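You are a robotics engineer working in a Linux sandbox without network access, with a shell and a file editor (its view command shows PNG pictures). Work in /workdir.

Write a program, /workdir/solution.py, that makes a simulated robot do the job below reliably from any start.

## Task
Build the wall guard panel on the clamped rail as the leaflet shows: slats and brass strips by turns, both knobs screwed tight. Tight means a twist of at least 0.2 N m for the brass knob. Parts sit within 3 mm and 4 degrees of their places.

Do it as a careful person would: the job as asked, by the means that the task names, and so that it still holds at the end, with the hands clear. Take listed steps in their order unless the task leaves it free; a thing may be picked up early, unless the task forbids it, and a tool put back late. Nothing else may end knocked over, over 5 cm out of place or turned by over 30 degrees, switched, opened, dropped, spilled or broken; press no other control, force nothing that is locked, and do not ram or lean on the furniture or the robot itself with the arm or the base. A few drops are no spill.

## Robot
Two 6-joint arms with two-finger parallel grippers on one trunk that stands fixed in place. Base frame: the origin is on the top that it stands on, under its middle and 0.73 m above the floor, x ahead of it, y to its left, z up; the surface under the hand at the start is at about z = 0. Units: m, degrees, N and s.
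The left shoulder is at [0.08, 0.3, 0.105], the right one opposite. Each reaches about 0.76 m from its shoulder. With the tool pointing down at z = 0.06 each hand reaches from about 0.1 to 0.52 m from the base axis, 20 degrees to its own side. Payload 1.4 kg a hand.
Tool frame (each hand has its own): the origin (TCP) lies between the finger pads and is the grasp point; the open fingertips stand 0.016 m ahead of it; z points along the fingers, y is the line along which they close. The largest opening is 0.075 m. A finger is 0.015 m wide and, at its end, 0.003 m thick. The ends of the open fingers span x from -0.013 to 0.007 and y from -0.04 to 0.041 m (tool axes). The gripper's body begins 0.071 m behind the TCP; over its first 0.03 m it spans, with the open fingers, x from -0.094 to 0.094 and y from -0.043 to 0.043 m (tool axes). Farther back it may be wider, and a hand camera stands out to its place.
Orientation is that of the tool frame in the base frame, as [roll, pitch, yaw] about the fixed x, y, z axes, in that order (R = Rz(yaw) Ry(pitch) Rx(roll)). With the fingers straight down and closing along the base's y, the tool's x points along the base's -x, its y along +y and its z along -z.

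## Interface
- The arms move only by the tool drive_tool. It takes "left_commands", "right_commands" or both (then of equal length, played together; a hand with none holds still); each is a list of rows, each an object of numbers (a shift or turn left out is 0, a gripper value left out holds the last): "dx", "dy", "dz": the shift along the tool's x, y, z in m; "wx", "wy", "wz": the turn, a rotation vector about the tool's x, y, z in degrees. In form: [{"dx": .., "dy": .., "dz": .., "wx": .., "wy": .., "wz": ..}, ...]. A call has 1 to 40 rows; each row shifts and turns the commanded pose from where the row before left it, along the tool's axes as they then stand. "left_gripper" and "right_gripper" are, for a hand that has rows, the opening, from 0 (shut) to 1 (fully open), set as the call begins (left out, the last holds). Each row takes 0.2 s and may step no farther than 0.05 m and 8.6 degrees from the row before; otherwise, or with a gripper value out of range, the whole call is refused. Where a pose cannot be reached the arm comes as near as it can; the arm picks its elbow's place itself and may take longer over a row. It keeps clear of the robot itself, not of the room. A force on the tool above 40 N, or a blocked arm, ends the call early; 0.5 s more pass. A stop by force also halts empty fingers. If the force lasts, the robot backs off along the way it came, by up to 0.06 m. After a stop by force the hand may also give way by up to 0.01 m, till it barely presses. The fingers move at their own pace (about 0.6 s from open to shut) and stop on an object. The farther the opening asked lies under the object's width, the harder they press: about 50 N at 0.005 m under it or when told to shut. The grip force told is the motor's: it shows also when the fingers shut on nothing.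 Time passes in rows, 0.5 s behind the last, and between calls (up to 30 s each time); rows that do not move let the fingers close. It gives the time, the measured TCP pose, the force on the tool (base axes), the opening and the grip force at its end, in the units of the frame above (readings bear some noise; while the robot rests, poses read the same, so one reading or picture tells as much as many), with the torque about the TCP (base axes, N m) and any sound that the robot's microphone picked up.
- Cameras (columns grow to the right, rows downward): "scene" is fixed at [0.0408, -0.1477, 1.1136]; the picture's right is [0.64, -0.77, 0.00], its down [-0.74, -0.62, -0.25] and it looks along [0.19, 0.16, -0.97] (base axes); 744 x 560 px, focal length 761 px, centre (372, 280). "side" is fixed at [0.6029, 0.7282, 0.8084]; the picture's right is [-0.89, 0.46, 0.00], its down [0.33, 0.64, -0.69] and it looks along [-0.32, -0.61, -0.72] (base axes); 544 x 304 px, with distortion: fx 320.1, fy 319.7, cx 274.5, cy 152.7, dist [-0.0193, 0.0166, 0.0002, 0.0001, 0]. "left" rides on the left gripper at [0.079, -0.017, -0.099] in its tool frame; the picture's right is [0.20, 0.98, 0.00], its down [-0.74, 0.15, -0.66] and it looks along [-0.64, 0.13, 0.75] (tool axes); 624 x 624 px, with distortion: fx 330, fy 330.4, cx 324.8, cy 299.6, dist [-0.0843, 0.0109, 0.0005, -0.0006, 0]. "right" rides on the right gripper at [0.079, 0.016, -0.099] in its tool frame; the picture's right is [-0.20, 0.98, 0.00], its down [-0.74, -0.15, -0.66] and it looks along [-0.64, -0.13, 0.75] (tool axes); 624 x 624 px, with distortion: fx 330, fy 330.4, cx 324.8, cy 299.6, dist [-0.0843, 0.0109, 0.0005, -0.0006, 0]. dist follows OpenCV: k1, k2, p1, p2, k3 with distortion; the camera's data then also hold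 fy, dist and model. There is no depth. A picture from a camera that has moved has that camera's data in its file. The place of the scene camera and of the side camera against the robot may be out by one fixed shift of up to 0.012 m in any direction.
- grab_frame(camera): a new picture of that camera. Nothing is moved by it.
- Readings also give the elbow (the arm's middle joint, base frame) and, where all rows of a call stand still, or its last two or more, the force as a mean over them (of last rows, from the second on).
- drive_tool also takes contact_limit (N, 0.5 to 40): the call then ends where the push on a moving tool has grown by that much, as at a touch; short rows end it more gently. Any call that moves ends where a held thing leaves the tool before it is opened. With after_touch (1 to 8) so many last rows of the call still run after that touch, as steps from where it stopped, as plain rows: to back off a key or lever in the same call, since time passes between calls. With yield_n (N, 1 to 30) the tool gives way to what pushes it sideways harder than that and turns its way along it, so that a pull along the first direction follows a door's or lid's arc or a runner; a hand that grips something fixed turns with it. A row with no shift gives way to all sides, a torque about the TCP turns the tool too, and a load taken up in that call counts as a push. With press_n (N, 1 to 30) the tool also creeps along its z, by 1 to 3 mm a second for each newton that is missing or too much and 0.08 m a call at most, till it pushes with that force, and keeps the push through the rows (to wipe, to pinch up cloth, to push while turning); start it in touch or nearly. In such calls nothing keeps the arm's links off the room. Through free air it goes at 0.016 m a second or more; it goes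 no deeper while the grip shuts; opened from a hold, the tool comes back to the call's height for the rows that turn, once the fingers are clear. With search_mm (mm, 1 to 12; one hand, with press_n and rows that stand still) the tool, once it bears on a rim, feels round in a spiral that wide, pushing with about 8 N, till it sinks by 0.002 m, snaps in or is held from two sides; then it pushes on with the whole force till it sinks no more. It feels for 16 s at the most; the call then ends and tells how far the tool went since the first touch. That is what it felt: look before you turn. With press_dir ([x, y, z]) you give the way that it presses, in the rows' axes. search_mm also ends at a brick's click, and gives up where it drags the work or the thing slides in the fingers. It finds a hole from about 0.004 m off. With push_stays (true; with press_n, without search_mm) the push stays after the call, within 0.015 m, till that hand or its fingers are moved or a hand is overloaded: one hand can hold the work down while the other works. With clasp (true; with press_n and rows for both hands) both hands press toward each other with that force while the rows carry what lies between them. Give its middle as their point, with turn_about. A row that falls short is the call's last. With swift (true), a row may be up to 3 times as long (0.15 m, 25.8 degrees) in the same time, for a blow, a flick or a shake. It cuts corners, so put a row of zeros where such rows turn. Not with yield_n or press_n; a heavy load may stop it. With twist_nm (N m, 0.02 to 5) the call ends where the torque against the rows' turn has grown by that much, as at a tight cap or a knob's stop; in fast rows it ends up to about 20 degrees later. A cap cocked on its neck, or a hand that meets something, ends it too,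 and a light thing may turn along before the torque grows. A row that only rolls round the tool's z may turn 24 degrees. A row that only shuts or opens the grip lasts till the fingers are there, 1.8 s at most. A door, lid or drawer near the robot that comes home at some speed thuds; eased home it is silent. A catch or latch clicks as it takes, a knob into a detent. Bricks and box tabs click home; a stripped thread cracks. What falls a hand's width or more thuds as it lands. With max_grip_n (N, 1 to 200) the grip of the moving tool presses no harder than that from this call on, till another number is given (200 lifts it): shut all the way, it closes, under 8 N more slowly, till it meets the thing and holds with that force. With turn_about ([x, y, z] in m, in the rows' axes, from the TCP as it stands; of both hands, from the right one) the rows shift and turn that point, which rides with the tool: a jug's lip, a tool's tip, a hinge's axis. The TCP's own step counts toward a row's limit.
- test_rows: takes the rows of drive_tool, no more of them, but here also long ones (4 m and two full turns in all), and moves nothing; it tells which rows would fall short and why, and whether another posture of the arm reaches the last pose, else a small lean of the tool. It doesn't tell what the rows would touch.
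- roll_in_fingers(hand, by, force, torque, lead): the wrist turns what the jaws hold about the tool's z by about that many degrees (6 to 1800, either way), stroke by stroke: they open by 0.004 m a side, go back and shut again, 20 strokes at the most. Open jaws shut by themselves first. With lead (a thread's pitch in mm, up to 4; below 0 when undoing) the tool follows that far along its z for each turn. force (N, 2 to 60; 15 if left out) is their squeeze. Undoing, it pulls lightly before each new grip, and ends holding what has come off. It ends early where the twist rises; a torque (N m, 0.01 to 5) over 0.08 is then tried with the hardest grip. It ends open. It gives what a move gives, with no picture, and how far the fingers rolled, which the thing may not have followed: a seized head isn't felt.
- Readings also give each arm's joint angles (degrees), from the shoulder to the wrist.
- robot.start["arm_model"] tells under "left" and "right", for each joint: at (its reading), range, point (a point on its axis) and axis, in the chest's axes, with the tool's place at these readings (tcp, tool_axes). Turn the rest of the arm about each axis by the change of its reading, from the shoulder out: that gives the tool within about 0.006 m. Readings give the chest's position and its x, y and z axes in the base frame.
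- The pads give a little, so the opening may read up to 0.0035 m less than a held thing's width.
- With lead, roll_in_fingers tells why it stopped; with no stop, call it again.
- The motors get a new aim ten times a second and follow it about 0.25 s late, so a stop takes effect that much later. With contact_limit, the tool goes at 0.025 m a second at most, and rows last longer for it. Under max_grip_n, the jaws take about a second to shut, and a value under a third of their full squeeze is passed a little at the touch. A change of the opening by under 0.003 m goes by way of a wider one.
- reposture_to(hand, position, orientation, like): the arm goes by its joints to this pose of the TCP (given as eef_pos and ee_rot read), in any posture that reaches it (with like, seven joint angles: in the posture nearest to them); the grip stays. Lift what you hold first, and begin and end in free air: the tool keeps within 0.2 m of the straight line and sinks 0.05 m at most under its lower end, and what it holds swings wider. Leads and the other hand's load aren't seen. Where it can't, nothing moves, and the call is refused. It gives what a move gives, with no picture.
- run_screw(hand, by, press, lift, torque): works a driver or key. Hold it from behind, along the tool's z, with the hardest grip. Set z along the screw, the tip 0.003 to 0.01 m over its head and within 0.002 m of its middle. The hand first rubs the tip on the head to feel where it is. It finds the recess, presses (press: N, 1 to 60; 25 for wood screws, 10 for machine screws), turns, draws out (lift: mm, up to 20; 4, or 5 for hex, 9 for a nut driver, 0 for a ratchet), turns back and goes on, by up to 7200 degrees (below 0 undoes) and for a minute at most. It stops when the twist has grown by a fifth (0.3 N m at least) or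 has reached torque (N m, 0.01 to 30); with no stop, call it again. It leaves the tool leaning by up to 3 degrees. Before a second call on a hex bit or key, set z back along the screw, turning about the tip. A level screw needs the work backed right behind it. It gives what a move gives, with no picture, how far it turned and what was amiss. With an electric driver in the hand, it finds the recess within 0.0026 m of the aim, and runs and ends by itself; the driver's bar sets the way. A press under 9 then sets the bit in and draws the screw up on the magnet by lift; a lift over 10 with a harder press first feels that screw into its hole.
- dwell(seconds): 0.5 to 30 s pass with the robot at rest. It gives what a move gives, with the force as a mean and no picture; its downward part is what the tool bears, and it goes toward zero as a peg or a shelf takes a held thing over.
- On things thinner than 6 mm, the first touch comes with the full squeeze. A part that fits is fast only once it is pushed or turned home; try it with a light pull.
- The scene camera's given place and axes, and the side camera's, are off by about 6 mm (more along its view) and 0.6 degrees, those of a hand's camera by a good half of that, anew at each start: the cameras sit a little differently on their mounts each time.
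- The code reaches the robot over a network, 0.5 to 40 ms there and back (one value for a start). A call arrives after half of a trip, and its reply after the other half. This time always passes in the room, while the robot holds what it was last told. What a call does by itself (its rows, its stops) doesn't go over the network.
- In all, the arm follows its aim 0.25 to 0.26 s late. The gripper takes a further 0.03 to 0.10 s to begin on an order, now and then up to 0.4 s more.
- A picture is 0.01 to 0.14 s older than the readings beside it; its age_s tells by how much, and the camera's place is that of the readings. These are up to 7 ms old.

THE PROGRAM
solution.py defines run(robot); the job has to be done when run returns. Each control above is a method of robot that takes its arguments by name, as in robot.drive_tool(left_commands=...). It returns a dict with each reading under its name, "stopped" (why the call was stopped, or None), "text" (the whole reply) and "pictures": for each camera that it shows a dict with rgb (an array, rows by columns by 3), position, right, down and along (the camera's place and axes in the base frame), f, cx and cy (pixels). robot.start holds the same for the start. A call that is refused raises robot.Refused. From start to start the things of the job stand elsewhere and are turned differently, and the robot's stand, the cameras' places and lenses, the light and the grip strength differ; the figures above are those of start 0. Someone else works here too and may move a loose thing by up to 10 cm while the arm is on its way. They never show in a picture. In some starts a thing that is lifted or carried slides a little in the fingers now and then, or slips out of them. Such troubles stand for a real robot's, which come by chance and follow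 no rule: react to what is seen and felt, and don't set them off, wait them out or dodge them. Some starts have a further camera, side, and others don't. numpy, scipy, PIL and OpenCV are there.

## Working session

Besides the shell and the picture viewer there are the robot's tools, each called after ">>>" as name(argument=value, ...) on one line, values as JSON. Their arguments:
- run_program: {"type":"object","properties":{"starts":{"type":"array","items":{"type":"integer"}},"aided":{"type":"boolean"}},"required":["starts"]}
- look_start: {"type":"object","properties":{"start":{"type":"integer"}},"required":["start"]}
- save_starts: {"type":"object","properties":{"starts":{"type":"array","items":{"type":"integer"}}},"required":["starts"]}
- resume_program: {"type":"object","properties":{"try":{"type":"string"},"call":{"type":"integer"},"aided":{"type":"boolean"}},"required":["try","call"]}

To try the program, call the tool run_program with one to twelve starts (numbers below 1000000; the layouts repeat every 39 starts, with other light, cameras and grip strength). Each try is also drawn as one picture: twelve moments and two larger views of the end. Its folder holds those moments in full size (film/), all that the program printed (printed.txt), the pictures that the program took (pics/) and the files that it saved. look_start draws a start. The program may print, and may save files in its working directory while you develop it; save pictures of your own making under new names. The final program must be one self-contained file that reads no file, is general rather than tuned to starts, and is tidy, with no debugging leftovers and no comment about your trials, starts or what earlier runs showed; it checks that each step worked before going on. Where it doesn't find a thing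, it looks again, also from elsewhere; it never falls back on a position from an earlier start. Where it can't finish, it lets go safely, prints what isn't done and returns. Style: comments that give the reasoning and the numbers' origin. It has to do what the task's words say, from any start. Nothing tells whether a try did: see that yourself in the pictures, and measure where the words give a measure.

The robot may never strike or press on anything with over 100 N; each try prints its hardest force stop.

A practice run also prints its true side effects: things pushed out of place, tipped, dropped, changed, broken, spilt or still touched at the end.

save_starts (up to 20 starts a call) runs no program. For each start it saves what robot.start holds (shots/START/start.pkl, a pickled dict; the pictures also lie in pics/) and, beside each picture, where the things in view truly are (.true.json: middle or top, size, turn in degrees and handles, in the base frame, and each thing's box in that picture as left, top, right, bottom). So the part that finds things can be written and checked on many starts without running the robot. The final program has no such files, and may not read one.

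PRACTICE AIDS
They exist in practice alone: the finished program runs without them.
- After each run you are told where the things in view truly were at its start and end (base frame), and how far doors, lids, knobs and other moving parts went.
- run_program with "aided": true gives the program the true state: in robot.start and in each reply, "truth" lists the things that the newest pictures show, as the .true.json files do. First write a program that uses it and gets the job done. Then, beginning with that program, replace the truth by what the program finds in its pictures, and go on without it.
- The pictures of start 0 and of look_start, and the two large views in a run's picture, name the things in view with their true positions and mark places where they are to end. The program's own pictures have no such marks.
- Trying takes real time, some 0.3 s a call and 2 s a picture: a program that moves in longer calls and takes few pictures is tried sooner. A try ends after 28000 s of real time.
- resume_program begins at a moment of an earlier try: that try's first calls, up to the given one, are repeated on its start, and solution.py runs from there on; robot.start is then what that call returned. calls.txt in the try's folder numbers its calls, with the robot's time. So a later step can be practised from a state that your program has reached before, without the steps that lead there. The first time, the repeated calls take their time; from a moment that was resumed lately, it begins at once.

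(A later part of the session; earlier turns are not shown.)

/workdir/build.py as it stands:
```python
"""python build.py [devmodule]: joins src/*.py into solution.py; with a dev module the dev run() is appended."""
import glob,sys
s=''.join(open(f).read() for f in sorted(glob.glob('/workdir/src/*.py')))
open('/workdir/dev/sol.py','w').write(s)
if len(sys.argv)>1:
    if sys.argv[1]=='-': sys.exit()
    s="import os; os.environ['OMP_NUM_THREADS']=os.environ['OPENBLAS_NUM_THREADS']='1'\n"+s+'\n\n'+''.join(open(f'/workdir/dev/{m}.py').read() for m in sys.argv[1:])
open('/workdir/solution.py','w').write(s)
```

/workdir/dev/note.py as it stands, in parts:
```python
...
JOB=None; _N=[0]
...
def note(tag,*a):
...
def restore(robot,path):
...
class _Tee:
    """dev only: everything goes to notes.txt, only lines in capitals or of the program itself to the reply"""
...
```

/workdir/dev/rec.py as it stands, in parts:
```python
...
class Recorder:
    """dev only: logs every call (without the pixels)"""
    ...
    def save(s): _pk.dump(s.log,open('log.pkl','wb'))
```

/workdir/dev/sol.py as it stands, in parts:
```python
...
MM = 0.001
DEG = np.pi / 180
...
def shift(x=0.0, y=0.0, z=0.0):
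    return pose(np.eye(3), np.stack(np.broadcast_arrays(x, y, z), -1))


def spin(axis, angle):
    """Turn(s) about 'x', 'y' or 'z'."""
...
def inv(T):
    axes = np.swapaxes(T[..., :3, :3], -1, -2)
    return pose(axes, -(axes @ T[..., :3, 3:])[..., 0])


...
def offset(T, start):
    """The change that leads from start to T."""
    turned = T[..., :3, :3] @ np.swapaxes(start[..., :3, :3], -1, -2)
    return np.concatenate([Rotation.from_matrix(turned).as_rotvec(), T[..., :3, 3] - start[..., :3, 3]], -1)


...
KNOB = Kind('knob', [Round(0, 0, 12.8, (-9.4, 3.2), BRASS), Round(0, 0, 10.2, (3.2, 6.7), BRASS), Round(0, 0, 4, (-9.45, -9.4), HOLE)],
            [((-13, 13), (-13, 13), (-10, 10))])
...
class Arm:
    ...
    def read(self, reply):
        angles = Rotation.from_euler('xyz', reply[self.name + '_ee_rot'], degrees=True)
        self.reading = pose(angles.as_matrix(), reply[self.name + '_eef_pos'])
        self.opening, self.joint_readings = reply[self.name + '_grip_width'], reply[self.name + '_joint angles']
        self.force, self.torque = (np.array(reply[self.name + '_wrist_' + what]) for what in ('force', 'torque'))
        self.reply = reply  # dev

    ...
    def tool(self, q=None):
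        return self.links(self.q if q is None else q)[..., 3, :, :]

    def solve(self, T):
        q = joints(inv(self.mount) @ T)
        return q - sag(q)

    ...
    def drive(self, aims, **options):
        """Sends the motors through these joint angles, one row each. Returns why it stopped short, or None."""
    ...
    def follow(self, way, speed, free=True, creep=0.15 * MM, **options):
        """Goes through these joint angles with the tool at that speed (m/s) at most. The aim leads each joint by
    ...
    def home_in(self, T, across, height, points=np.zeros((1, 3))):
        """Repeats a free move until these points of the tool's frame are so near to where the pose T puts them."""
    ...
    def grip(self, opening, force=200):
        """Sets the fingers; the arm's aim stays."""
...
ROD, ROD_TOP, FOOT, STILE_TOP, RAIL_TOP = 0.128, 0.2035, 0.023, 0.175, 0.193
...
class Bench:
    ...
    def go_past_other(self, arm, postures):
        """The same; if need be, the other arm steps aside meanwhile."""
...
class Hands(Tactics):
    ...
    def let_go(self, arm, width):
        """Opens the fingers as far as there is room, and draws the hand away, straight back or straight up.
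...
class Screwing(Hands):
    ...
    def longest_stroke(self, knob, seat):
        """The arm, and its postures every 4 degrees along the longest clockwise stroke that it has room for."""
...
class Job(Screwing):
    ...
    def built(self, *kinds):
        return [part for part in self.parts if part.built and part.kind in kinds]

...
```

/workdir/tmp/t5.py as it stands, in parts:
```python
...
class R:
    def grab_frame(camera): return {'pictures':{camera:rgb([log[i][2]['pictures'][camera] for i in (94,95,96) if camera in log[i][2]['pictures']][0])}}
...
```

View /workdir/runs/020_start5/n0457_knob.jpg

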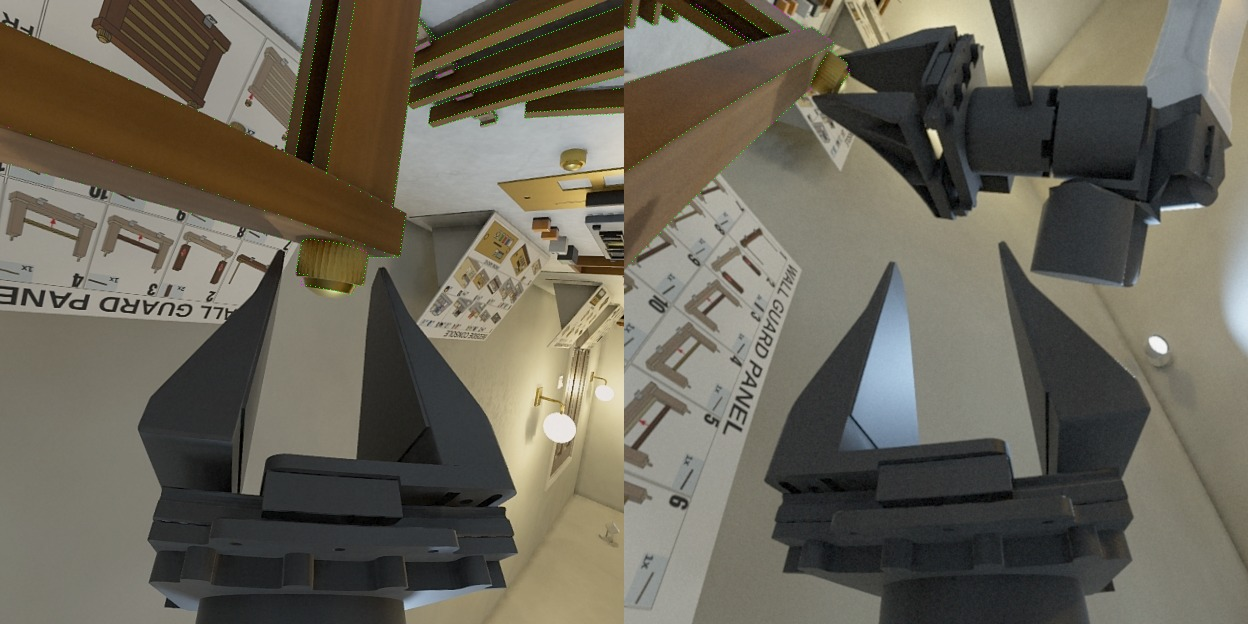

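```bash
cd /workdir && cat > dev/x4.py <<'EOF'
def _screw(self,knob):
    side = np.sign((inv(self.jig.T) @ knob.T)[1, 3])
    seat = self.jig.T @ shift(0, side * ROD, RAIL_TOP)
    arm, stroke = self.longest_stroke(knob, seat)
    tools=arm.tool(stroke); R=self.robot
    arm.grip(self.OPEN)
    self.go_past_other(arm, arm.solve(shift(z=0.03) @ tools[:1]))
    arm.home_in(tools[0], MM, 1.5 * MM)
    def twist(): return round(float(arm.torque[2] + np.cross(arm.tool()[:3, 3] - seat[:3, 3], arm.force)[2]), 2)
    def tr(full=False):
        r=R.grab_frame(camera='side' if len(self.fixed)>1 else 'scene'); K=[t for t in r.get('truth',[]) if 'knob' in t['name'] and t['centre'][2]>.15]
        if full: print('TRUTH',K)
        return ' '.join(f"yaw{t['yaw']} z{t['centre'][2]}" for t in K)
    def ang(): return round(float(-offset(arm.tool(),tools[0])[2]/DEG),1)
    def at(a): return arm.solve(seat@spin('z',-np.atleast_1d(a)*DEG)@inv(seat)@tools[0])
    def turn(a,b,step,**o):
        way=at(np.arange(a,b+np.sign(step)*.01,step)[1:]); st=arm.drive(way+arm.droop,**o); return st
    def log(tag,st=None):
        t0=twist(); arm.read(R.dwell(seconds=1)); note(tag,'hand',str(ang()),'tw',str(t0),str(twist()),tr(),arm,(st or '')[:70])
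    tr(True)
    for g in (10,20,35,200):
        arm.grip(0,g); log(f'g{g}')
        for k in range(3):
            st=turn(k*20,k*20+20,2,twist_nm=0.3); log('turn',st)
            if st: break
        arm.grip(self.OPEN); log('open'); arm.home_in(tools[0],MM,1.5*MM)
    arm.follow(stroke[1:16],0.1); arm.grip(0,200); log('grip')
    st=turn(60,0,-3); log('undo',st)
    for k in range(0,110,4):
        st=turn(k,k+4,1); log('step',st)
        if st and 'left' not in st: break
    self.let_go(arm, 2 * KNOB.half[0]); log('end')
def run(robot):
    global JOB
    import sys
    sys.stdout=_Tee(); robot=Recorder(robot)
    try:
        job=restore(robot,'/workdir/runs/020_start5/snap502.pkl'); _screw(job,job.built(KNOB)[0])
    finally: robot.save(); sys.stdout=sys.stdout.out
EOF
python build.py rec note x2 x4; tail -3 runs/020_start5/calls.txt
```

```text
500 1103.1 s drive_tool
501 1104.4 s drive_tool
502 1107.3 s drive_tool
```

>>> resume_program(try="020_start5", call=502, aided=true)

```text
start 5: the program ran to its end; ended at 1289 s after 154 calls; force stops 0; side effects: none; picture: runs/021_start5/film.png
truly, at the start (base frame, m): grooved stile middle [0.306, 0.07, 0.082], turned -40.0 degrees; grooved stile middle [0.319, -0.069, 0.082], turned 54.0 degrees; teak slat middle [0.333, 0.375, 0.009], turned -20.0 degrees; brass strip middle [0.391, -0.184, 0.005], turned -7.0 degrees; teak slat middle [0.405, 0.302, 0.015], turned 0.0 degrees; brass strip middle [0.405, -0.258, 0.012], turned 0.0 degrees; teak slat middle [0.405, 0.265, 0.015], turned 0.0 degrees; brass strip middle [0.405, -0.295, 0.012], turned 0.0 degrees; teak slat middle [0.405, 0.228, 0.015], turned 0.0 degrees; brass strip middle [0.468, -0.426, 0.006], turned -168.0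 degrees; teak slat middle [0.382, 0.161, 0.009], turned 4.0 degrees; brass strip middle [0.405, -0.369, 0.012], turned 0.0 degrees; top rail middle [0.145, -0.018, 0.009], turned -73.0 degrees; brass knob middle [0.326, 0.006, 0.016], turned -13.0 degrees; brass knob middle [0.373, -0.025, 0.01], turned -7.0 degrees; plate nut middle [0.425, 0.465, 0.01], turned 90.0 degrees
truly, at the end (base frame, m): grooved stile middle [0.425, 0.11, 0.1], turned -90.0 degrees; grooved stile middle [0.425, -0.14, 0.1], turned 90.0 degrees; teak slat middle [0.333, 0.375, 0.009], turned -20.0 degrees; brass strip middle [0.201, -0.045, 0.005], turned 102.0 degrees; teak slat middle [0.405, 0.302, 0.015], turned 0.0 degrees; brass strip middle [0.405, -0.258, 0.012], turned 0.0 degrees; teak slat middle [0.405, 0.265, 0.015], turned 0.0 degrees; brass strip middle [0.405, -0.295, 0.012], turned 0.0 degrees; teak slat middle [0.405, 0.228, 0.015], turned 0.0 degrees; brass strip middle [0.468, -0.426, 0.006], turned -168.0 degrees; teak slat middle [0.382, 0.161, 0.009], turned 4.0 degrees; brass strip middle [0.405, -0.369, 0.012], turned 0.0 degrees; top rail middle [0.425, -0.016, 0.184], turned -90.0 degrees; brass knob middle [0.326, 0.006, 0.016], turned -13.0 degrees; brass knob middle [0.425, 0.113, 0.203], turned -25.0 degrees; leaflet middle [0.656, 0.059, 0.133], turned -96.0 degrees
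TRUTH [{'name': 'brass knob', 'centre': [0.425, 0.113, 0.203], 'size': [0.027, 0.027, 0.02], 'yaw': -9.0, 'tilt': 0, 'foot_top_z': [0.193, 0.213]}]
   STOP 544 stopped in row 3 (left hand): the torque grew by the amount asked; the commanded pose is now the measured one
   STOP 555 stopped in row 2 (left hand): the torque grew by the amount asked; the commanded pose is now the measured one
```

```bash
cd /workdir && ls runs | tail -3 && cut -c1-170 runs/021_start5/notes.txt
```

```text
020_start27
020_start5
021_start5
TRUTH [{'name': 'brass knob', 'centre': [0.425, 0.113, 0.203], 'size': [0.027, 0.027, 0.02], 'yaw': -9.0, 'tilt': 0, 'foot_top_z': [0.193, 0.213]}]
 511 1120s g10   hand 0.1 tw 0.07 0.03 yaw-9.0 z0.203 l w25.7 g12 F[-0.3  1.   0. ] T[ 1 -2  3] 
 514 1124s turn  hand 19.6 tw 0.09 0.05 yaw-9.0 z0.203 l w26.1 g11 F[ 0.8 -1.5  0.3] T[5 0 4] 
 517 1130s turn  hand 38.9 tw 0.08 0.06 yaw-9.0 z0.203 l w26.5 g11 F[-0.4 -1.   0.4] T[ 3 -4  6] 
 520 1134s turn  hand 58.9 tw 0.13 0.1 yaw-9.0 z0.203 l w25.7 g8 F[ 1.6 -0.3 -0.7] T[ 0  6 10] 
 523 1136s open  hand 59.0 tw 0.04 0.02 yaw-9.0 z0.203 l w37.8 g0 F[ 0.5 -1.4  0.5] T[ 1 -5  2] 
 527 1146s g20   hand -0.2 tw 0.05 0.08 yaw-9.0 z0.203 l w25.7 g17 F[ 1.  -0.6 -0.4] T[0 0 8] 
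 530 1151s turn  hand 18.9 tw 0.12 0.07 yaw-9.0 z0.203 l w26.1 g19 F[ 0.4 -1.1  0.9] T[-2 -3  7] 
 533 1156s turn  hand 38.3 tw 0.14 0.13 yaw-9.0 z0.203 l w26.1 g19 F[ 1.  -0.8 -0.2] T[ 5  2 13] 
 536 1160s turn  hand 58.4 tw 0.14 0.12 yaw-10.0 z0.203 l w25.7 g16 F[ 0.5 -1.1  0.8] T[ 7  2 12] 
 539 1163s open  hand 59.2 tw 0.04 0.01 yaw-10.0 z0.203 l w37.4 g0 F[-0.7  0.5  0. ] T[ 3 -3  1] 
 543 1172s g35   hand -0.0 tw -0.0 0.0 yaw-10.0 z0.203 l w25.4 g33 F[-0.3  1.7 -0.1] T[1 2 1] 
   STOP 544 stopped in row 3 (left hand): the torque grew by the amount asked; the commanded pose is now the measured one
 546 1174s turn  hand 0.9 tw -0.01 0.01 yaw-11.0 z0.203 l w25.4 g33 F[-0.5  0.1 -0.2] T[-2  0  1] stopped in row 3 (left hand): the torque grew by the amount asked; the
 549 1177s open  hand 1.0 tw 0.01 -0.01 yaw-11.0 z0.203 l w38.2 g0 F[0.6 1.2 0.7] T[ 3 -1 -1] 
 554 1184s g200  hand -0.3 tw -0.04 -0.03 yaw-10.0 z0.203 l w25.0 g56 F[0.3 1.4 0. ] T[-9 -9 -3] 
   STOP 555 stopped in row 2 (left hand): the torque grew by the amount asked; the commanded pose is now the measured one
 557 1186s turn  hand 0.2 tw -0.09 -0.04 yaw-11.0 z0.203 l w25.0 g56 F[ 0.   0.2 -0.6] T[-4 -7 -4] stopped in row 2 (left hand): the torque grew by the amount asked; the
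 560 1189s open  hand 0.1 tw -0.04 -0.01 yaw-11.0 z0.203 l w38.2 g0 F[-0.3 -0.2 -1.3] T[-2  1 -1] 
 565 1198s grip  hand 59.7 tw 0.08 0.08 yaw-11.0 z0.203 l w25.4 g56 F[0.5 0.4 0.4] T[11 -7  8] 
 568 1204s undo  hand 0.1 tw -0.05 -0.05 yaw48.0 z0.204 l w25.4 g56 F[-1.   1.7 -0.6] T[-2 -8 -4] 
 571 1207s step  hand 3.5 tw 0.03 0.03 yaw45.0 z0.204 l w25.4 g56 F[ 1.1 -1.   1.5] T[8 7 2] 
 574 1210s step  hand 7.6 tw -0.04 -0.02 yaw41.0 z0.204 l w25.4 g56 F[ 0.6 -0.4  0.6] T[ 8  3 -2] 
 577 1212s step  hand 11.3 tw 0.06 0.05 yaw37.0 z0.204 l w25.4 g56 F[0.1 0.9 1. ] T[-1  2  5] 
 580 1215s step  hand 15.3 tw 0.06 0.04 yaw33.0 z0.204 l w25.0 g56 F[0.5 0.1 2.3] T[9 1 4] 
 583 1218s step  hand 19.2 tw 0.01 0.0 yaw29.0 z0.204 l w25.4 g56 F[ 1.1 -0.5  0.4] T[7 5 0] 
 586 1221s step  hand 23.3 tw 0.08 0.04 yaw25.0 z0.204 l w25.4 g56 F[ 0.8 -0.1  1.1] T[3 0 4] 
 589 1224s step  hand 27.4 tw 0.03 0.04 yaw21.0 z0.204 l w25.0 g56 F[-0.2 -0.2  0.1] T[ 3 -8  4] 
 592 1227s step  hand 30.9 tw 0.1 0.04 yaw17.0 z0.204 l w25.0 g56 F[ 1.  -0.3  0.2] T[ 5 -8  4] 
 595 1230s step  hand 34.9 tw 0.06 0.01 yaw14.0 z0.203 l w25.0 g56 F[ 0.7 -0.1  0.8] T[ 7 -4  1] 
 598 1232s step  hand 39.1 tw 0.06 0.08 yaw9.0 z0.203 l w25.0 g56 F[-0.2 -1.1  0.5] T[10  1  7] 
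 601 1235s step  hand 42.5 tw 0.1 0.05 yaw6.0 z0.203 l w25.0 g56 F[ 0.5 -0.7  0.9] T[-3  5  5] 
 604 1238s step  hand 46.4 tw 0.09 0.1 yaw2.0 z0.203 l w25.0 g56 F[ 0.3 -0.6  0.8] T[ 6 -2 10] 
 607 1241s step  hand 50.5 tw 0.13 0.13 yaw-2.0 z0.203 l w25.0 g56 F[-0.3 -1.1  0.4] T[ 5  4 12] 
 610 1244s step  hand 54.2 tw 0.13 0.16 yaw-5.0 z0.203 l w25.0 g56 F[-1.2 -0.8 -0.3] T[ 0  0 15] 
 613 1247s step  hand 58.2 tw 0.16 0.17 yaw-9.0 z0.203 l w25.0 g56 F[ 0.7 -0.8  0.7] T[ 2  0 17] 
 616 1249s step  hand 61.9 tw 0.26 0.19 yaw-12.0 z0.203 l w25.0 g56 F[ 0.   0.  -0.4] T[ 3  1 19] 
 619 1252s step  hand 65.8 tw 0.64 0.25 yaw-15.0 z0.203 l w25.4 g56 F[-0.2 -0.1 -0.5] T[-2  5 25] 
 622 1255s step  hand 68.8 tw 0.37 0.33 yaw-18.0 z0.203 l w25.4 g56 F[-1.7 -0.4  0.5] T[-12   5  32] 
 625 1258s step  hand 72.9 tw 0.49 0.47 yaw-21.0 z0.203 l w25.4 g55 F[-1.  -1.5 -0.1] T[ 7  4 46] 
 628 1261s step  hand 76.4 tw 0.51 0.53 yaw-23.0 z0.203 l w25.4 g56 F[-0.1 -0.5 -0.4] T[ 5  4 53] 
 631 1264s step  hand 80.4 tw 0.67 0.49 yaw-24.0 z0.203 l w25.7 g56 F[-1.  -0.9  0.1] T[ 3 10 48] 
 634 1267s step  hand 84.4 tw 0.5 0.45 yaw-24.0 z0.203 l w25.7 g56 F[-0.8  0.1 -0.2] T[-3 17 45] 
 637 1270s step  hand 89.2 tw 0.66 0.33 yaw-25.0 z0.203 l w25.7 g56 F[-0.4  0.3  0.1] T[-6 11 33] 
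 640 1272s step  hand 92.9 tw 0.32 0.3 yaw-25.0 z0.203 l w25.7 g56 F[-0.1  0.4  0.4] T[ 4  1 30] 
 643 1275s step  hand 97.4 tw 0.45 0.24 yaw-25.0 z0.203 l w25.7 g56 F[-1.3 -0.6  1. ] T[ 4  1 23] 
 646 1278s step  hand 102.0 tw 0.25 0.17 yaw-25.0 z0.203 l w25.4 g56 F[-1.4  0.3 -1. ] T[-1 -2 16] 
 649 1281s step  hand 105.7 tw 0.27 0.28 yaw-25.0 z0.203 l w25.4 g56 F[-0.3  0.6  0.9] T[ 3  1 28] 
 652 1284s step  hand 108.8 tw 0.46 0.47 yaw-25.0 z0.203 l w25.4 g56 F[ 0.  -0.8  0. ] T[15  5 47] 
 656 1289s end   hand 108.7 tw -0.01 0.02 yaw-25.0 z0.203 l w36.3 g0 F[-0.3 -1.1 -0.3] T[-1  0 -1] 
```

```bash
cd /workdir && for s in 0 1 5 14 21 27; do echo == $s; grep -A1 ' wide ' runs/020_start$s/notes.txt | grep -v '^--' | awk '$3=="wide"{a=$4;b=$5;n=$1;next}{printf "%s:%s %s/%s  ",n,$3,a,b}'; echo; done; echo; sed -n '/ 1[0-4][0-9] /p' runs/020_start1/notes.txt | cut -c1-170 | head -40; grep -n "def agreement" -A32 src/35_search.py
```

```text
== 0
218:take 0.51/0.60  293:load 0.83/0.66  300:load 0.81/0.74  304:load 0.77/0.74  308:load 0.79/0.58  322:knob 0.82/0.72  
== 1
135:load 0.48/0.82  218:take 0.82/0.56  321:load 0.77/0.73  325:load 0.74/0.48  331:load 0.74/0.68  335:load 0.79/0.74  339:load 0.79/0.68  351:knob 0.76/0.68  369:knob 0.76/0.68  387:knob 0.69/0.70  405:knob 0.84/0.69  423:knob 0.84/0.68  441:knob 0.80/0.74  459:knob 0.83/0.69  477:knob 0.84/0.66  
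== 5
283:load 0.76/0.70  288:load 0.77/0.69  293:load 0.79/0.55  297:load 0.79/0.70  301:load 0.81/0.75  306:seat 0.81/0.76  313:knob 0.74/0.68  331:knob 0.78/0.62  349:knob 0.75/0.69  367:knob 0.79/0.67  385:knob 0.84/0.65  421:knob 0.83/0.72  439:knob 0.84/0.71  475:knob 0.83/0.66  
== 14
156:load 0.34/0.88  212:load 0.80/0.77  221:load 0.77/0.71  225:load 0.71/0.76  229:load 0.82/0.74  243:knob 0.69/0.71  261:knob 0.78/0.70  279:knob 0.80/0.72  297:knob 0.79/0.77  315:knob 0.77/0.73  333:knob 0.81/0.79  467:knob 0.82/0.74  
== 21
343:load 0.73/0.86  371:load 0.75/0.87  435:load 0.81/0.65  444:load 0.73/0.58  448:load 0.80/0.69  463:knob 0.75/0.65  481:knob 0.75/0.62  499:knob 0.72/0.64  517:knob 0.76/0.75  535:knob 0.78/0.67  553:knob 0.81/0.74  571:knob 0.78/0.79  589:knob 0.83/0.76  625:knob 0.83/0.66  
== 27
108:load 0.55/0.82  238:load 0.82/0.70  244:load 0.72/0.69  249:load 0.74/0.50  262:seat 0.80/0.72  269:knob 0.82/0.52  287:knob 0.82/0.66  305:knob 0.81/0.52  323:knob 0.79/0.56  341:knob 0.77/0.61  359:knob 0.82/0.82  377:knob 0.83/0.85  456:knob 0.82/0.83  524:knob 0.78/0.70  

 103  243s grip  l w27.6 g60 F[ 0.2  1.1 -0.6] T[-3 -3 -5]
 110  257s load  l w27.6 g60 F[ 0.1 -0.2 -1. ] T[1 1 3] 0.86/501 e0.95/19 [-0.3 -0.3 -0.2 -0.  -3.   1.4] l1.6 r0.4 s0.7
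 114  265s set   [ 0.  -0.4 -0.   1.2  0.2  1.3] l w27.6 g60 F[ 0.   0.5 -0.4] T[-1  4 -2]
 118  271s seat  l w37.6 g0 F[ 0.3  0.3 -1. ] T[1 1 1] 0.92/381 e0.90/85 [0.  0.2 0.7 0.7 1.2 0.4] l1.1 r0.4
 125  288s take  stile [ -4. 374.  76.] l1.0(t60/60 u2 w36 fall0) 0.95/202 e1.00/38 [ 0.2 -0.   0.2  1.   0.1 -0.4] l1.6
 128  295s grip  l w35.4 g60 F[-0.3 -0.8  0.5] T[ 0 -3 -2]
 135  305s wide  0.48 0.82 0.89/500 e0.96/100 [  0.1   2.    0.9  12.    0.7 -41.6]
 135  305s load  l w35.2 g60 F[-1.1 -0.3 -0.9] T[-1 10 -2] 0.89/500 e0.96/100 [  0.1   2.    0.9  12.    0.7 -41.6] l0.5 r1.2 s0.9
 136  308s RELAX [ 0.  -0.4 -0.4] [-2.7 -1.1  0.1]
 139  313s RELAX [ 0.1 -0.2 -0.5] [-3.3 -1.4 -0. ]
 142  319s RELAX [ 0.  -0.2 -0.2] [-3.6 -1.1 -0.1]
 149  326s load  l w35.2 g60 F[ 0.1  0.4 -1.4] T[ 1  1 -1] 0.89/440 e0.90/101 [-0.1  0.5 -0.7 -1.5 -1.1  0.1] l0.8 r1.2 s1.2
 344  648s screw l w36.2 g0 F[-0.1  0.1 -0.6] T[-3 -1 -4] 124 [[-41.3  18.7  68.6  75.1 -47.9 -67.6]
END 540 1199.5 148 99 295 MB
130:def agreement(views, body, bodies):
131-    """The share of the body's edges that the views do show, of those that they should. The ends of a bar
132-    count by themselves as well, since its long edges look the same wherever it lies along them."""
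133-    shown, ends = [], []
134-    for view in views:
135-        edges = Edges(view, [body], bodies)
136-        place, weight = edges.candidates(3)
137-        shown.append(np.minimum((weight * np.exp(-0.5 * place ** 2)).max(1, initial=0) / 0.2, 1))
138-        ends.append(np.abs(unit(edges.gain) @ body.T[:3, :3] * body.kind.half).max(1) > 0.04)
139-    shown, ends = np.concatenate(shown), np.concatenate(ends)
140-    body.detail = f'{shown.sum() / (len(shown) + 10):.2f}/{len(shown)} e{shown[ends].sum() / max(ends.sum(), 1):.2f}/{ends.sum()}'  # dev
141-    # A knob's inner edges, brass on brass, are a tenth of all, and are often lost in its gloss.
142-    return min(shown.sum() / (len(shown) + 10) + 0.1 * (body.kind is KNOB), 0.3 + (shown[ends].sum() + 5) / (ends.sum() + 5))
143-
144-
145-def guesses(kind, T):
146-    """The ways in which a part can rest that the cloud cannot tell apart."""
147-    if kind is KNOB:
148-        level = np.array([np.eye(4), spin('x', np.pi)] + list(spin('z', np.arange(0, 360, 30) * DEG) @ spin('x', 90 * DEG)))
149-        return shift(*T[:3, 3]) @ level
150-    if kind is STILE:
151-        if abs(T[2, 2]) > 0.97:
152-            T = shift(T[0, 3], T[1, 3], np.clip(T[2, 3], 0.076, 0.082) if T[2, 3] < 0.095 else T[2, 3])
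153-        return T @ spin('z', np.arange(0, 360, 30) * DEG)
154-    level = unit(np.cross([1e-6, 0, 1], T[:3, 0]))
155-    upright = pose(np.stack([T[:3, 0], level, np.cross(T[:3, 0], level)], -1), T[:3, 3])
156-    return [upright, upright @ spin('x', 90 * DEG)]
157-
158-
159-def settle(views, body, bodies, poses):
160-    """Aligns the body from each of these poses and leaves it at the best. Returns whether it is really there."""
161-    views = sorted(views, key=lambda view: -len(Edges(view, [body], bodies).points))[:10]
162-    results = []
```

```bash
cd /workdir && grep -E ' (take|again|found|seat) |Setback' runs/020_start21/notes.txt | cut -c1-190; echo;  grep -E ' (take|again|found|seat) |Setback' runs/020_start0/notes.txt | cut -c1-190 | tail -9
```

```text
  52  111s found 14 ('top rail', [240.0, 30.0, 9.0], [0.87, 0.37], '0.37/1789 e0.50/192') ('stile', [280.0, -22.0, 38.0], [0.9, 0.9, 0.49, 0.56, 0.51, 0.78, 0.79, 0.7, 0.63, 0.71, 0.72, 0.68
  66  174s found 14 0
  81  223s found 14 0
  85  256s take  stile [-289.  -14.   76.] l1.0(t60/60 u2 w36 fall0) 0.95/197 e1.00/36 [ 0.1 -0.  -1.7 -0.6 -0.7 -0.2] l1.4
 125  317s seat  l w45.8 g0 F[ 0.  -0.4  0.3] T[-1 -1 -1] 0.93/411 e0.98/52 [ 0.  -0.1 -0.6 -0.2 -0.8  0.7] l2.4 r1.0
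 179  414s again | 0.93/1905 e0.94/550 0.90/1882 e0.94/377 0.93/1153 e0.91/75 0.98/1011 e0.99/53 0.95/1149 e0.97/60 0.89/1251 e0.99/81 0.92/1080 e1.00/52 0.84/1046 e0.88/68 0.93/1260 e0.91/8
 179  414s found 14 0
 192  462s found 14 0
 207  509s found 14 0
 211  532s take  stile [-145.  -55.   38.] l1.4(t11/95 u31 w36 fall0) 0.85/189 e0.62/15 [0.  0.1 0.1 1.3 0.4 0.7] l1.3
 251  588s seat  l w45.8 g0 F[-0.6  1.1  0. ] T[1 0 0] 0.94/224 e1.00/46 [-0.  -0.  -0.7  0.2 -0.3  0.8] l1.4 r0.6
 305  686s again | 0.94/2132 e0.94/541 0.98/1148 e0.95/71 0.97/1001 e0.96/55 0.96/1141 e0.97/59 0.89/1252 e0.99/78 0.92/1085 e1.00/54 0.85/876 e0.87/69 0.93/1214 e0.91/79 0.92/1207 e0.93/79 
 305  686s found 15 ('knob', [304.0, -13.0, 16.0], [0.99, 0.98, 0.82, 0.86, 0.83, 0.87, 0.83, 0.83, 0.84, 0.84, 0.8, 0.85, 0.83, 0.83], '0.73/329 e0.00/0') 0
 309  720s take  top rail [-187.   -4.    9.] l6.2(t1/0 u0 w32 fall0) 0.96/253 e0.96/34 [ 0.3 -0.   0.1 -0.1  0.   0.5] l0.7
 327  746s seat  l w42.2 g0 F[-0.5  0.1 -1.1] T[-2 -2  0] 0.95/295 e0.92/45 [-0.1 -0.1 -0.2 -2.8 -1.5  0.8] l0.6 r0.3
 332  759s take  top rail [-246.  148.   10.] r3.0(t45/45 u21 w32 fall0) 0.95/266 e0.97/89 [ 0.1  0.2 -0.1 -0.9 -1.6 -0. ] r1.2
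 414  874s seat  r w42.4 g0 F[-1.2  0.3 -1.1] T[ 1 -2  5] 0.91/426 e0.90/71 [ 0.1  0.1  0.   0.3 -0.4  1.1] r0.7 l1.2
 420  890s take  knob [-120.   27.   16.] r2.9(t35/35 u1 w26 fall0) 0.82/78 e0.00/0 [-0.  -0.  -0.  -0.1  0.3  0.2] r0.9
 453  935s seat  r w36.0 g0 F[ 0.2  0.1 -0.3] T[-4  0  1] 0.80/146 e0.00/0 [ 1.3  3.5 -1.7 -1.3  0.3 -1.8] r0.4 l0.5

 144  310s seat  r w45.9 g0 F[ 0.5  1.7 -1.3] T[ 1 -2  1] 0.96/340 e0.98/52 [ 0.2  0.2 -0.1 -0.3  0.   1.3] r1.6 l0.5
 149  325s take  top rail [-226.   86.    9.] r2.9(t35/35 u1 w32 fall0) 0.95/176 e0.00/0 [-0.1 -0.  -0.   0.5  0.2  0.3] r0.9
 211  400s seat  r w42.6 g0 F[ 0.8 -0.2  0. ] T[ 1  2 -1] 0.93/402 e0.95/55 [-0.3 -0.1 -0.  -0.8  1.7  1.5] r1.5 l0.6
 218  416s take  knob [-52.  74.  12.] r2.8(t47/35 u1 w26 fall0) 0.57/81 e0.00/0 [0. 0. 0. 0. 0. 0.] r1.4
Setback: the knob is not where it was
 272  514s again ('knob', '0.17/372 e0.00/0') | 0.89/1302 e1.00/70 0.93/1148 e0.99/63 0.97/1001 e0.97/57 0.96/1037 e0.95/66 0.95/1138 e1.00/52 0.91/1011 e0.91/58 0.96/1130 e1.00/31 0.97/1183
 272  514s found 15 ('knob', [304.0, 62.0, 10.0], [1.02, 1.0, 0.87, 0.86, 0.87, 0.92, 0.89, 0.89, 0.91, 0.84, 0.87, 0.8, 0.84, 0.8], '0.70/301 e0.00/0') 0
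 277  547s take  knob [ -61. -112.   10.] r2.8(t35/35 u1 w26 fall0) 0.80/87 e0.00/0 [ 0.   0.  -0.  -0.   0.1  0.1] r1.4
 313  596s seat  r w36.3 g0 F[ 0.4 -1.8 -0.3] T[0 4 2] 0.78/113 e0.00/0 [ 1.9  2.3  0.4 -0.5  0.4 -1.7] r0.9 l1.0
```

```bash
cd /workdir && python tmp/calls.py 020_start1 128 150 | cut -c1-200; grep -n '' runs/020_start1/notes.txt | sed -n '18,34p' | cut -c1-170
```

```text
128 295s drive l 2 q [ 27.3  -7.7 137.6   2.1  45.   35.7] lag [-0.1  0.   0.1  0.1 -0.1  0. ] p [410. 369.  88.] F [-0.3 -0.8  0.5] w35.4  
129 297s drive l 11 q [ 27.3 -11.2 130.2  14.5  44.7  35.6] lag [-0.  -0.6 -0.6 -0.4  0.2 -0. ] p [407. 368. 127.] F [ 0.1  0.4 -0.5] w35.4  
130 300s drive l 7 q [  5.6 -19.3 116.5  37.2  22.2  25.1] lag [-0.2 -0.4 -0.8 -0.2 -0.1 -0.1] p [386. 286. 190.] F [ 0.4  0.3 -1.5] w35.2  
131 302s drive l 11 q [-38.3 -15.6  91.8  47.6 -19.3 -13.2] lag [-0.3 -0.4 -0.2 -0.9 -0.6 -0.1] p [358. 122. 310.] F [-0.1  0.7 -2.9] w35.2  
132 305s drive l 8 q [-43.3  -6.6  82.2  49.1 -36.3 -27. ] lag [-0.3 -0.1 -0.6 -0.9 -1.  -0.4] p [386. 106. 329.] F [-1.1 -0.3 -0.9] w35.2  
133 grab_frame {'camera': 'left'}
134 grab_frame {'camera': 'right'}
135 grab_frame {'camera': 'scene'}
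136 308s drive l 9 q [-42.4  -5.2  79.2  50.9 -34.6 -24.7] lag [ 0.3 -0.4 -0.6 -4.5 -1.9  0.4] p [390. 106. 334.] F [-2.8  0.  -2.6] w35.2  
137 309s repos l 0 q [-42.5  -5.1  79.5  51.5 -34.  -24.7] lag [ 0.4 -0.4 -1.  -5.2 -2.5  0.5] p [387. 106. 329.] F [-0.4  1.6 -2.7] w35.2  
138 311s drive l 9 q [-42.3  -5.1  79.5  50.9 -34.5 -24.5] lag [ 0.3 -0.2 -0.3 -2.9 -1.1  0.2] p [390. 107. 331.] F [-1.8  0.  -1.4] w35.2  
139 313s drive l 9 q [-42.2  -5.3  79.6  50.5 -34.6 -24.2] lag [ 0.3 -0.2 -0.7 -4.2 -1.8  0. ] p [390. 108. 333.] F [-2.6 -1.4 -1. ] w35.2  
140 314s repos l 0 q [-42.2  -5.2  79.7  51.7 -34.1 -24.4] lag [ 0.3 -0.4 -0.8 -5.5 -2.3  0.1] p [388. 108. 328.] F [-0.3  0.8 -1.3] w35.2  
141 316s drive l 9 q [-42.1  -5.2  79.4  50.9 -34.9 -24.2] lag [ 0.2 -0.2 -0.6 -2.4 -0.8 -0.1] p [391. 109. 332.] F [-2.3 -0.3 -2.1] w35.2  
142 319s drive l 9 q [-42.1  -5.2  79.1  51.1 -34.9 -24.3] lag [ 0.2 -0.3 -0.4 -4.2 -1.4 -0.2] p [390. 110. 334.] F [-2.8  1.1 -2.8] w35.2  
143 320s repos l 0 q [-42.4  -4.9  79.   52.5 -34.8 -24.4] lag [ 0.5 -0.5 -0.4 -5.6 -1.5 -0.1] p [387. 109. 329.] F [ 0.7 -0.3  0.2] w35.2  
144 322s drive l 9 q [-42.2  -5.   79.2  51.2 -35.4 -24.3] lag [ 0.  -0.2 -0.4 -2.5 -0.7 -0.1] p [390. 110. 333.] F [-1.6  0.  -1.3] w35.2  
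145 323s drive l 2 q [-42.2  -5.1  79.2  51.1 -35.3 -24.2] lag [-0.  -0.2 -0.5 -2.5 -0.8 -0.2] p [390. 110. 333.] F [-2.1 -1.  -0.9] w35.2  
146 326s drive l 11 q [-42.   -3.1  73.6  54.  -35.2 -24.2] lag [-0.2  0.2 -0.4  0.6 -0.4 -0.1] p [393. 109. 349.] F [ 0.1  0.4 -1.4] w35.2  
147 grab_frame {'camera': 'left'}
148 grab_frame {'camera': 'right'}
149 grab_frame {'camera': 'scene'}
150 328s drive l 5 q [-35.7  -9.   80.7  50.5 -25.1 -18.1] lag [ 0.  -0.  -0.5  0.6  0.3  0.3] p [390. 134. 341.] F [ 1.2 -1.4  2.2] w35.2  
18:  85  199s down  [-0.5 -0.2 -0.4 -0.3 -1.   9.4] l w28.0 g8 F[-1.1  2.3  1.4] T[4 8 6] 7.54 0
19:  86  202s down  [-0.6 -0.2 -0.6 -0.5 -1.1  9.3] l w28.0 g8 F[-1.1  1.9  1.7] T[8 8 1] 7.48 0
20:  87  204s down  [-0.6  0.  -1.4 -0.2 -1.3  9.6] l w28.0 g8 F[-1.2  2.3  1.8] T[6 7 5] 7.80 1
21:  88  207s down  [-0.3  0.3 -0.2 -1.7 -1.4  3.4] l w28.0 g8 F[ 0.  -0.1 -0.9] T[ 3  1 -3] 1.51 2
22:  92  211s seat  l w38.0 g0 F[ 0.8  0.3 -0.8] T[-2 -6  1] 0.95/571 e0.87/63 [ 0.1  0.1  0.6 -0.1  0.4  0.5] l1.5 r0.6
23:SNAP 92
24:SNAP 92
25:  99  236s take  stile [-215. -306.   76.] l1.9(t55/55 u7 w28 fall0) 0.88/462 e1.00/26 [ 0.   0.1 -0.2 -0.1  0.  -0.2] l2.3
26: 103  243s grip  l w27.6 g60 F[ 0.2  1.1 -0.6] T[-3 -3 -5]
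27: 110  257s load  l w27.6 g60 F[ 0.1 -0.2 -1. ] T[1 1 3] 0.86/501 e0.95/19 [-0.3 -0.3 -0.2 -0.  -3.   1.4] l1.6 r0.4 s0.7
28: 114  265s set   [ 0.  -0.4 -0.   1.2  0.2  1.3] l w27.6 g60 F[ 0.   0.5 -0.4] T[-1  4 -2]
29: 118  271s seat  l w37.6 g0 F[ 0.3  0.3 -1. ] T[1 1 1] 0.92/381 e0.90/85 [0.  0.2 0.7 0.7 1.2 0.4] l1.1 r0.4
30:SNAP 118
31: 125  288s take  stile [ -4. 374.  76.] l1.0(t60/60 u2 w36 fall0) 0.95/202 e1.00/38 [ 0.2 -0.   0.2  1.   0.1 -0.4] l1.6
32: 128  295s grip  l w35.4 g60 F[-0.3 -0.8  0.5] T[ 0 -3 -2]
33: 135  305s wide  0.48 0.82 0.89/500 e0.96/100 [  0.1   2.    0.9  12.    0.7 -41.6]
34: 135  305s load  l w35.2 g60 F[-1.1 -0.3 -0.9] T[-1 10 -2] 0.89/500 e0.96/100 [  0.1   2.    0.9  12.    0.7 -41.6] l0.5 r1.2 s0.9
```

View /workdir/runs/020_start1/n0135_load.jpg

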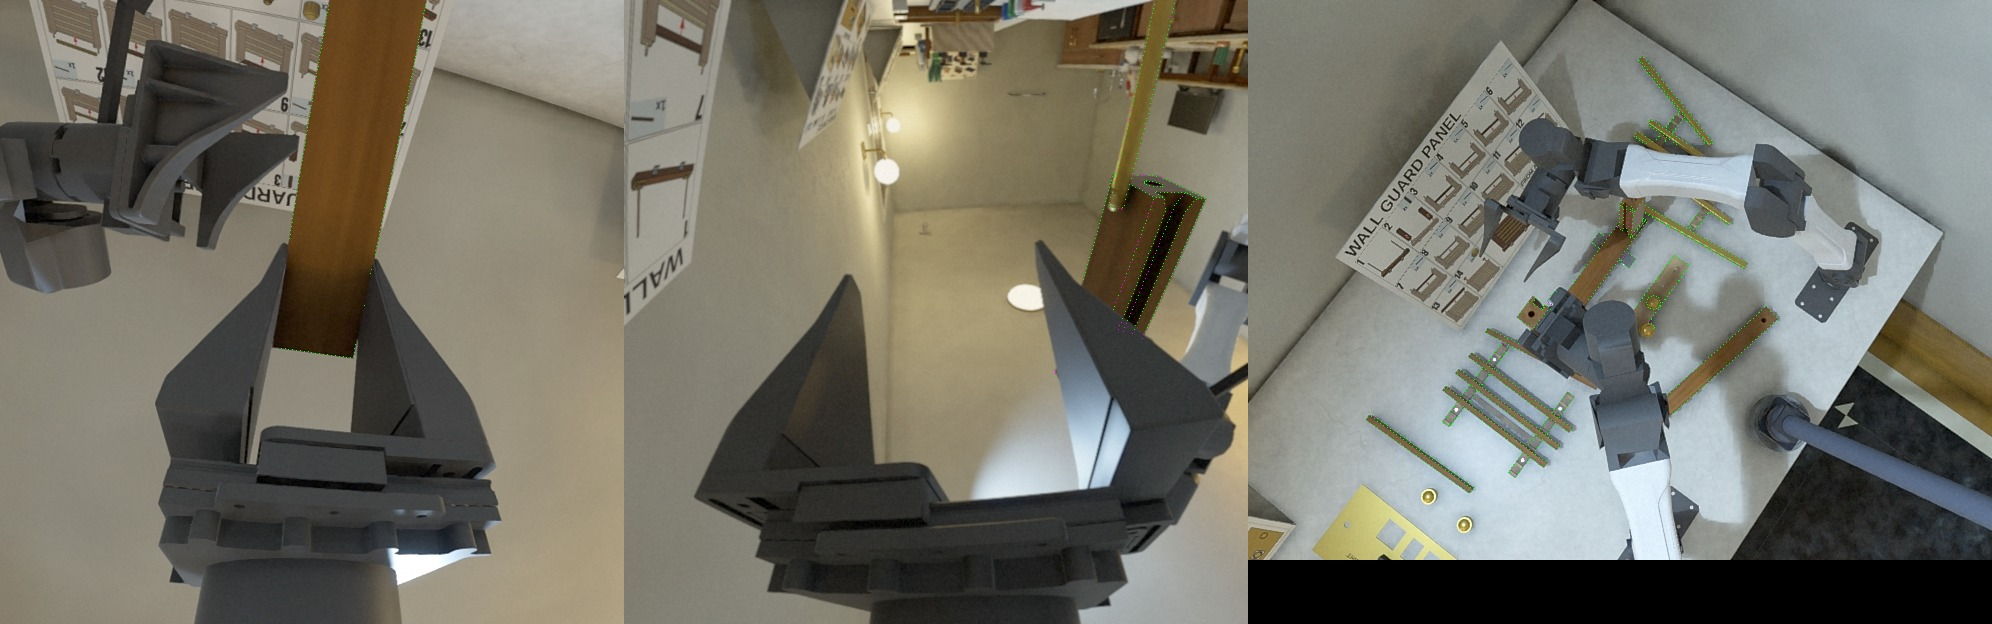

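```bash
cd /workdir && cat src/35_search.py | sed -n 1,128p; sed -n 159,192p src/35_search.py
```

```text
# -------------------------------------------------------------------------------- finding parts

def colour_maps(view, jig):
    """For each pixel: how surely it is teak, how surely brass, and whether it counts, each from 0 to 255."""
    image = cv2.GaussianBlur(view.rgb.astype('f4'), (0, 0), 0.8) + 1
    # The bare table makes up the greyer half of what lies around the rail, and gives the colour cast.
    table = grid(np.arange(-0.35, 0.1, 0.01), np.arange(-0.44, 0.44, 0.01), [0])
    pixels, shown = view.shows(apply(inv(view.T) @ jig.T, table))
    if shown.sum() > 50:
        samples = image[tuple(pixels[shown].round().astype(int).T[::-1])]
        samples = samples / samples.mean(1, keepdims=True)
        tint = samples[:, 0] - samples[:, 2]
        image /= np.median(samples[tint <= np.percentile(tint, 70)], 0)
    red, green, blue = np.moveaxis(image / (image.mean(2, keepdims=True) + 12), 2, 0)
    # Table, paper and the tan racks have a hue of 0 +- 0.012 on this scale, teak -0.075 and brass +0.11.
    hue = green - (red + blue) / 2 - 0.055 * (red - blue)
    coloured = np.clip((red - blue - 0.1) / 0.25, 0, 1)
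    maps = np.dstack([coloured * np.clip((-hue - 0.01) / 0.03, 0, 1), coloured * np.clip((hue - 0.015) / 0.04, 0, 1),
                      np.ones_like(hue)])
    maps[0, 0] = 0
    return (255 * maps).astype('u1')


class Cloud:
    """The space over the bench as cubes; those that look like teak or brass from every side are filled."""

    STEP = 3 * MM

    def __init__(self, views, jig):
        self.views, self.maps = views, [colour_maps(view, jig) for view in views]
        self.low = jig.T[:3, 3] + [-0.42, -0.47, self.STEP / 2]
        self.shape = (np.array([0.72, 0.98, 0.21]) / self.STEP).astype(int)
        self.cells = np.concatenate([self.carve(grid(slab, *map(np.arange, self.shape[1:])))
                                     for slab in np.array_split(np.arange(self.shape[0]), 60)])
        self.points = self.low + self.STEP * self.cells
        self.spots = [self.project(view, self.points) for view in views]
        self.free = np.ones(len(self.cells), bool)
        self.filled, brass = self.vote()
        self.shares = {TEAK: 1 - brass, BRASS: brass}

    @staticmethod
    def project(view, points):
        """Index of each point's pixel; that of the first pixel, which says nothing, where it is not shown."""
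        pixels, shown = view.shows(apply(inv(view.T), points))
        return (pixels.round() @ [1, view.size[0]] * shown).astype('i4')

    def carve(self, cells):
        votes = np.zeros((len(cells), 3), 'f4')
        for view, maps in zip(self.views, self.maps):
            votes += maps.reshape(-1, 3)[self.project(view, self.low + self.STEP * cells)] / 255
            alive = votes[:, 0] + votes[:, 1] > 0.6 * votes[:, 2] - 1.5
            cells, votes = cells[alive], votes[alive]
        return cells[votes[:, 0] + votes[:, 1] > 0.45 * votes[:, 2] + 0.5]

    def vote(self):
        """How surely each cube is filled, and how surely with brass."""
        teak, brass, seen = sum(maps.reshape(-1, 3)[spots] / 255 for maps, spots in zip(self.maps, self.spots)).T
        return (np.clip(((teak + brass) / (seen + 0.8) - 0.45) / 0.35, 0, 1),
                np.clip(2 * brass / (teak + brass + 1e-6) - 0.5, 0, 1))

    def remove(self, body):
        """Empties the body's place; the pixels that it covers now speak less for anything else."""
        # No view sees bare table past the space just before and behind the panel, so that only seems filled.
        for aside in np.array([0, -10, 10] if body.built else [0]) * MM:
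            self.free &= body.distance(self.points + [aside, 0, 0]) > 2.5 * MM
        for view, maps in zip(self.views, self.maps):
            for piece in body.kind.pieces:
                corners = apply(inv(view.T) @ body.T, piece.corners)
                if piece.material in (TEAK, BRASS) and corners[:, 2].min() > 0.02:
                    outline = cv2.convexHull(view.pixel(corners).clip(-3000, 3000).round().astype('i4'))
                    cv2.fillConvexPoly(maps, outline, 0)
                    cv2.polylines(maps, [outline], True, 0, 3)

    def field(self, material, but):
        """The cubes' filling with this material, but for the places of some bodies."""
        filled = (0.6 * self.filled + 0.4 * self.vote()[0]) * self.free * self.shares[material]
        for body in but:
            filled *= body.distance(self.points) > 2.5 * MM
        field = np.zeros(self.shape, 'f4')
        field[tuple(self.cells.T)] = filled
        return field

    def at(self, field, points):
        spots = np.moveaxis((points - self.low) / self.STEP, -1, 0)
        return ndimage.map_coordinates(field, spots, order=1, mode='grid-constant')

    def fit(self, field, kind, poses):
        """How well the kind's inside is filled at these poses, and a shell around it empty."""
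        inside = grid(*[np.linspace(-1, 1, 16 if half > 0.05 else 3) * (half - 2.5 * MM) for half in kind.half])
        shell = np.concatenate([np.where(np.arange(3) == axis, side * (kind.half + 4 * MM), inside)
                                [side * inside[:, axis] > kind.half[axis] - 3 * MM] for axis in range(3) for side in (1, -1)])
        ends = shell[np.abs(shell).max(1) > kind.half.max() + MM]
        filling = [self.at(field, apply(poses, points)).mean(-1) for points in (inside, shell, ends)]
        return filling[0] - 0.4 * filling[1] - 0.15 * filling[2]

    def best(self, kind, but):
        """The pose at which the kind fits the cloud best, or None."""
        field = self.field(kind.material, but)
        core = ndimage.uniform_filter(field, int(2 * kind.half.min() / self.STEP) - 1)
        filled = self.points[core[tuple(self.cells.T)] > 0.5]
        if len(filled) < 20:
            return None
        if kind is KNOB:
            # The nuts of the neighbouring job look alike; they stand 0.48 m to the left of the rail.
            places = filled[RANDOM.integers(len(filled), size=6000)]
            places[:, 1] = np.minimum(places[:, 1], self.low[1] + 0.47 + 0.435)
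            poses = pose(np.eye(3), places)
        else:
            # Two filled cubes nearly a part's length apart propose its axis.
            a, b = filled.astype('f4')[RANDOM.integers(len(filled), size=(2, 600000))]
            apart = np.abs(norm(b - a) / kind.half.max() - 1.75) < 0.25
            a, b = a[apart], b[apart]
            if not len(a):
                return None
            joined = sum(self.at(core, a + share * (b - a)) for share in np.linspace(0, 1, 12))
            a, b = (ends[np.argsort(-joined)[:150]] for ends in (a, b))
            axis = unit(b - a)
            level = unit(np.cross([1e-6, 0, 1], axis))
            poses = pose(np.stack([axis, level, np.cross(axis, level)], -1), (a + b) / 2)
            rolls = spin('x', np.arange(0, 180, 22.5) * DEG) @ spin('y', 90 * DEG) if kind is STILE else spin('x', np.r_[0, 90 * DEG])
            poses = (poses[:, None] @ rolls).reshape(-1, 4, 4)
        start = poses[self.fit(field, kind, poses).argmax()]
        doubt = Body(kind, start).doubt(3 * MM, 0.1 * kind.half.clip(0.02))
        T = nudge(start, climb(lambda draws, _: self.fit(field, kind, nudge(start, draws)), doubt, range(8), 150))
        return T if self.fit(field, kind, T) > 0.25 else None

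def settle(views, body, bodies, poses):
    """Aligns the body from each of these poses and leaves it at the best. Returns whether it is really there."""
    views = sorted(views, key=lambda view: -len(Edges(view, [body], bodies).points))[:10]
    results = []
    for T in poses:
        body.T = T
        align(views, {body: body.doubt(3 * MM, 3 * MM)}, bodies, (8, 5, 3), steady=True)
        results.append((agreement(views, body, bodies), body.T))
    # Strips and knobs look much the same from all sides, and most stand upright. Of a strip, the grip will tell.
    favour = np.r_[0.05 * (body.kind in (STRIP, KNOB)), np.zeros(len(results) - 1)]
    share, T = results[np.argmax(favour + [share for share, _ in results])]
    body.all=[round(float(r[0]),2) for r in results]  # dev
    body.T = T if share > 0.72 else poses[0]
    return share > 0.72


def find_parts(views, jig, known, wanted):
    """Finds the wanted parts ({kind: count}) among the known bodies, the large ones first. Returns them,
    and the places that looked like a missing part but whose edges did not bear that out."""
    cloud, found, doubtful = Cloud(views, jig), [], []
    for body in known:
        cloud.remove(body)
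    for kind in (RAIL, STILE, SLAT, STRIP, KNOB):
        missing, rejected = wanted.get(kind, 0), []
        while missing and len(rejected) < 4 and (T := cloud.best(kind, rejected)) is not None:
            body = Body(kind, T)
            if settle(views, body, known + found + [body], guesses(kind, T)):
                cloud.remove(body)
                found.append(body)
                missing -= 1
            else:
                rejected.append(Body(kind, T))
        doubtful += rejected[:missing]
    return found, doubtful
```

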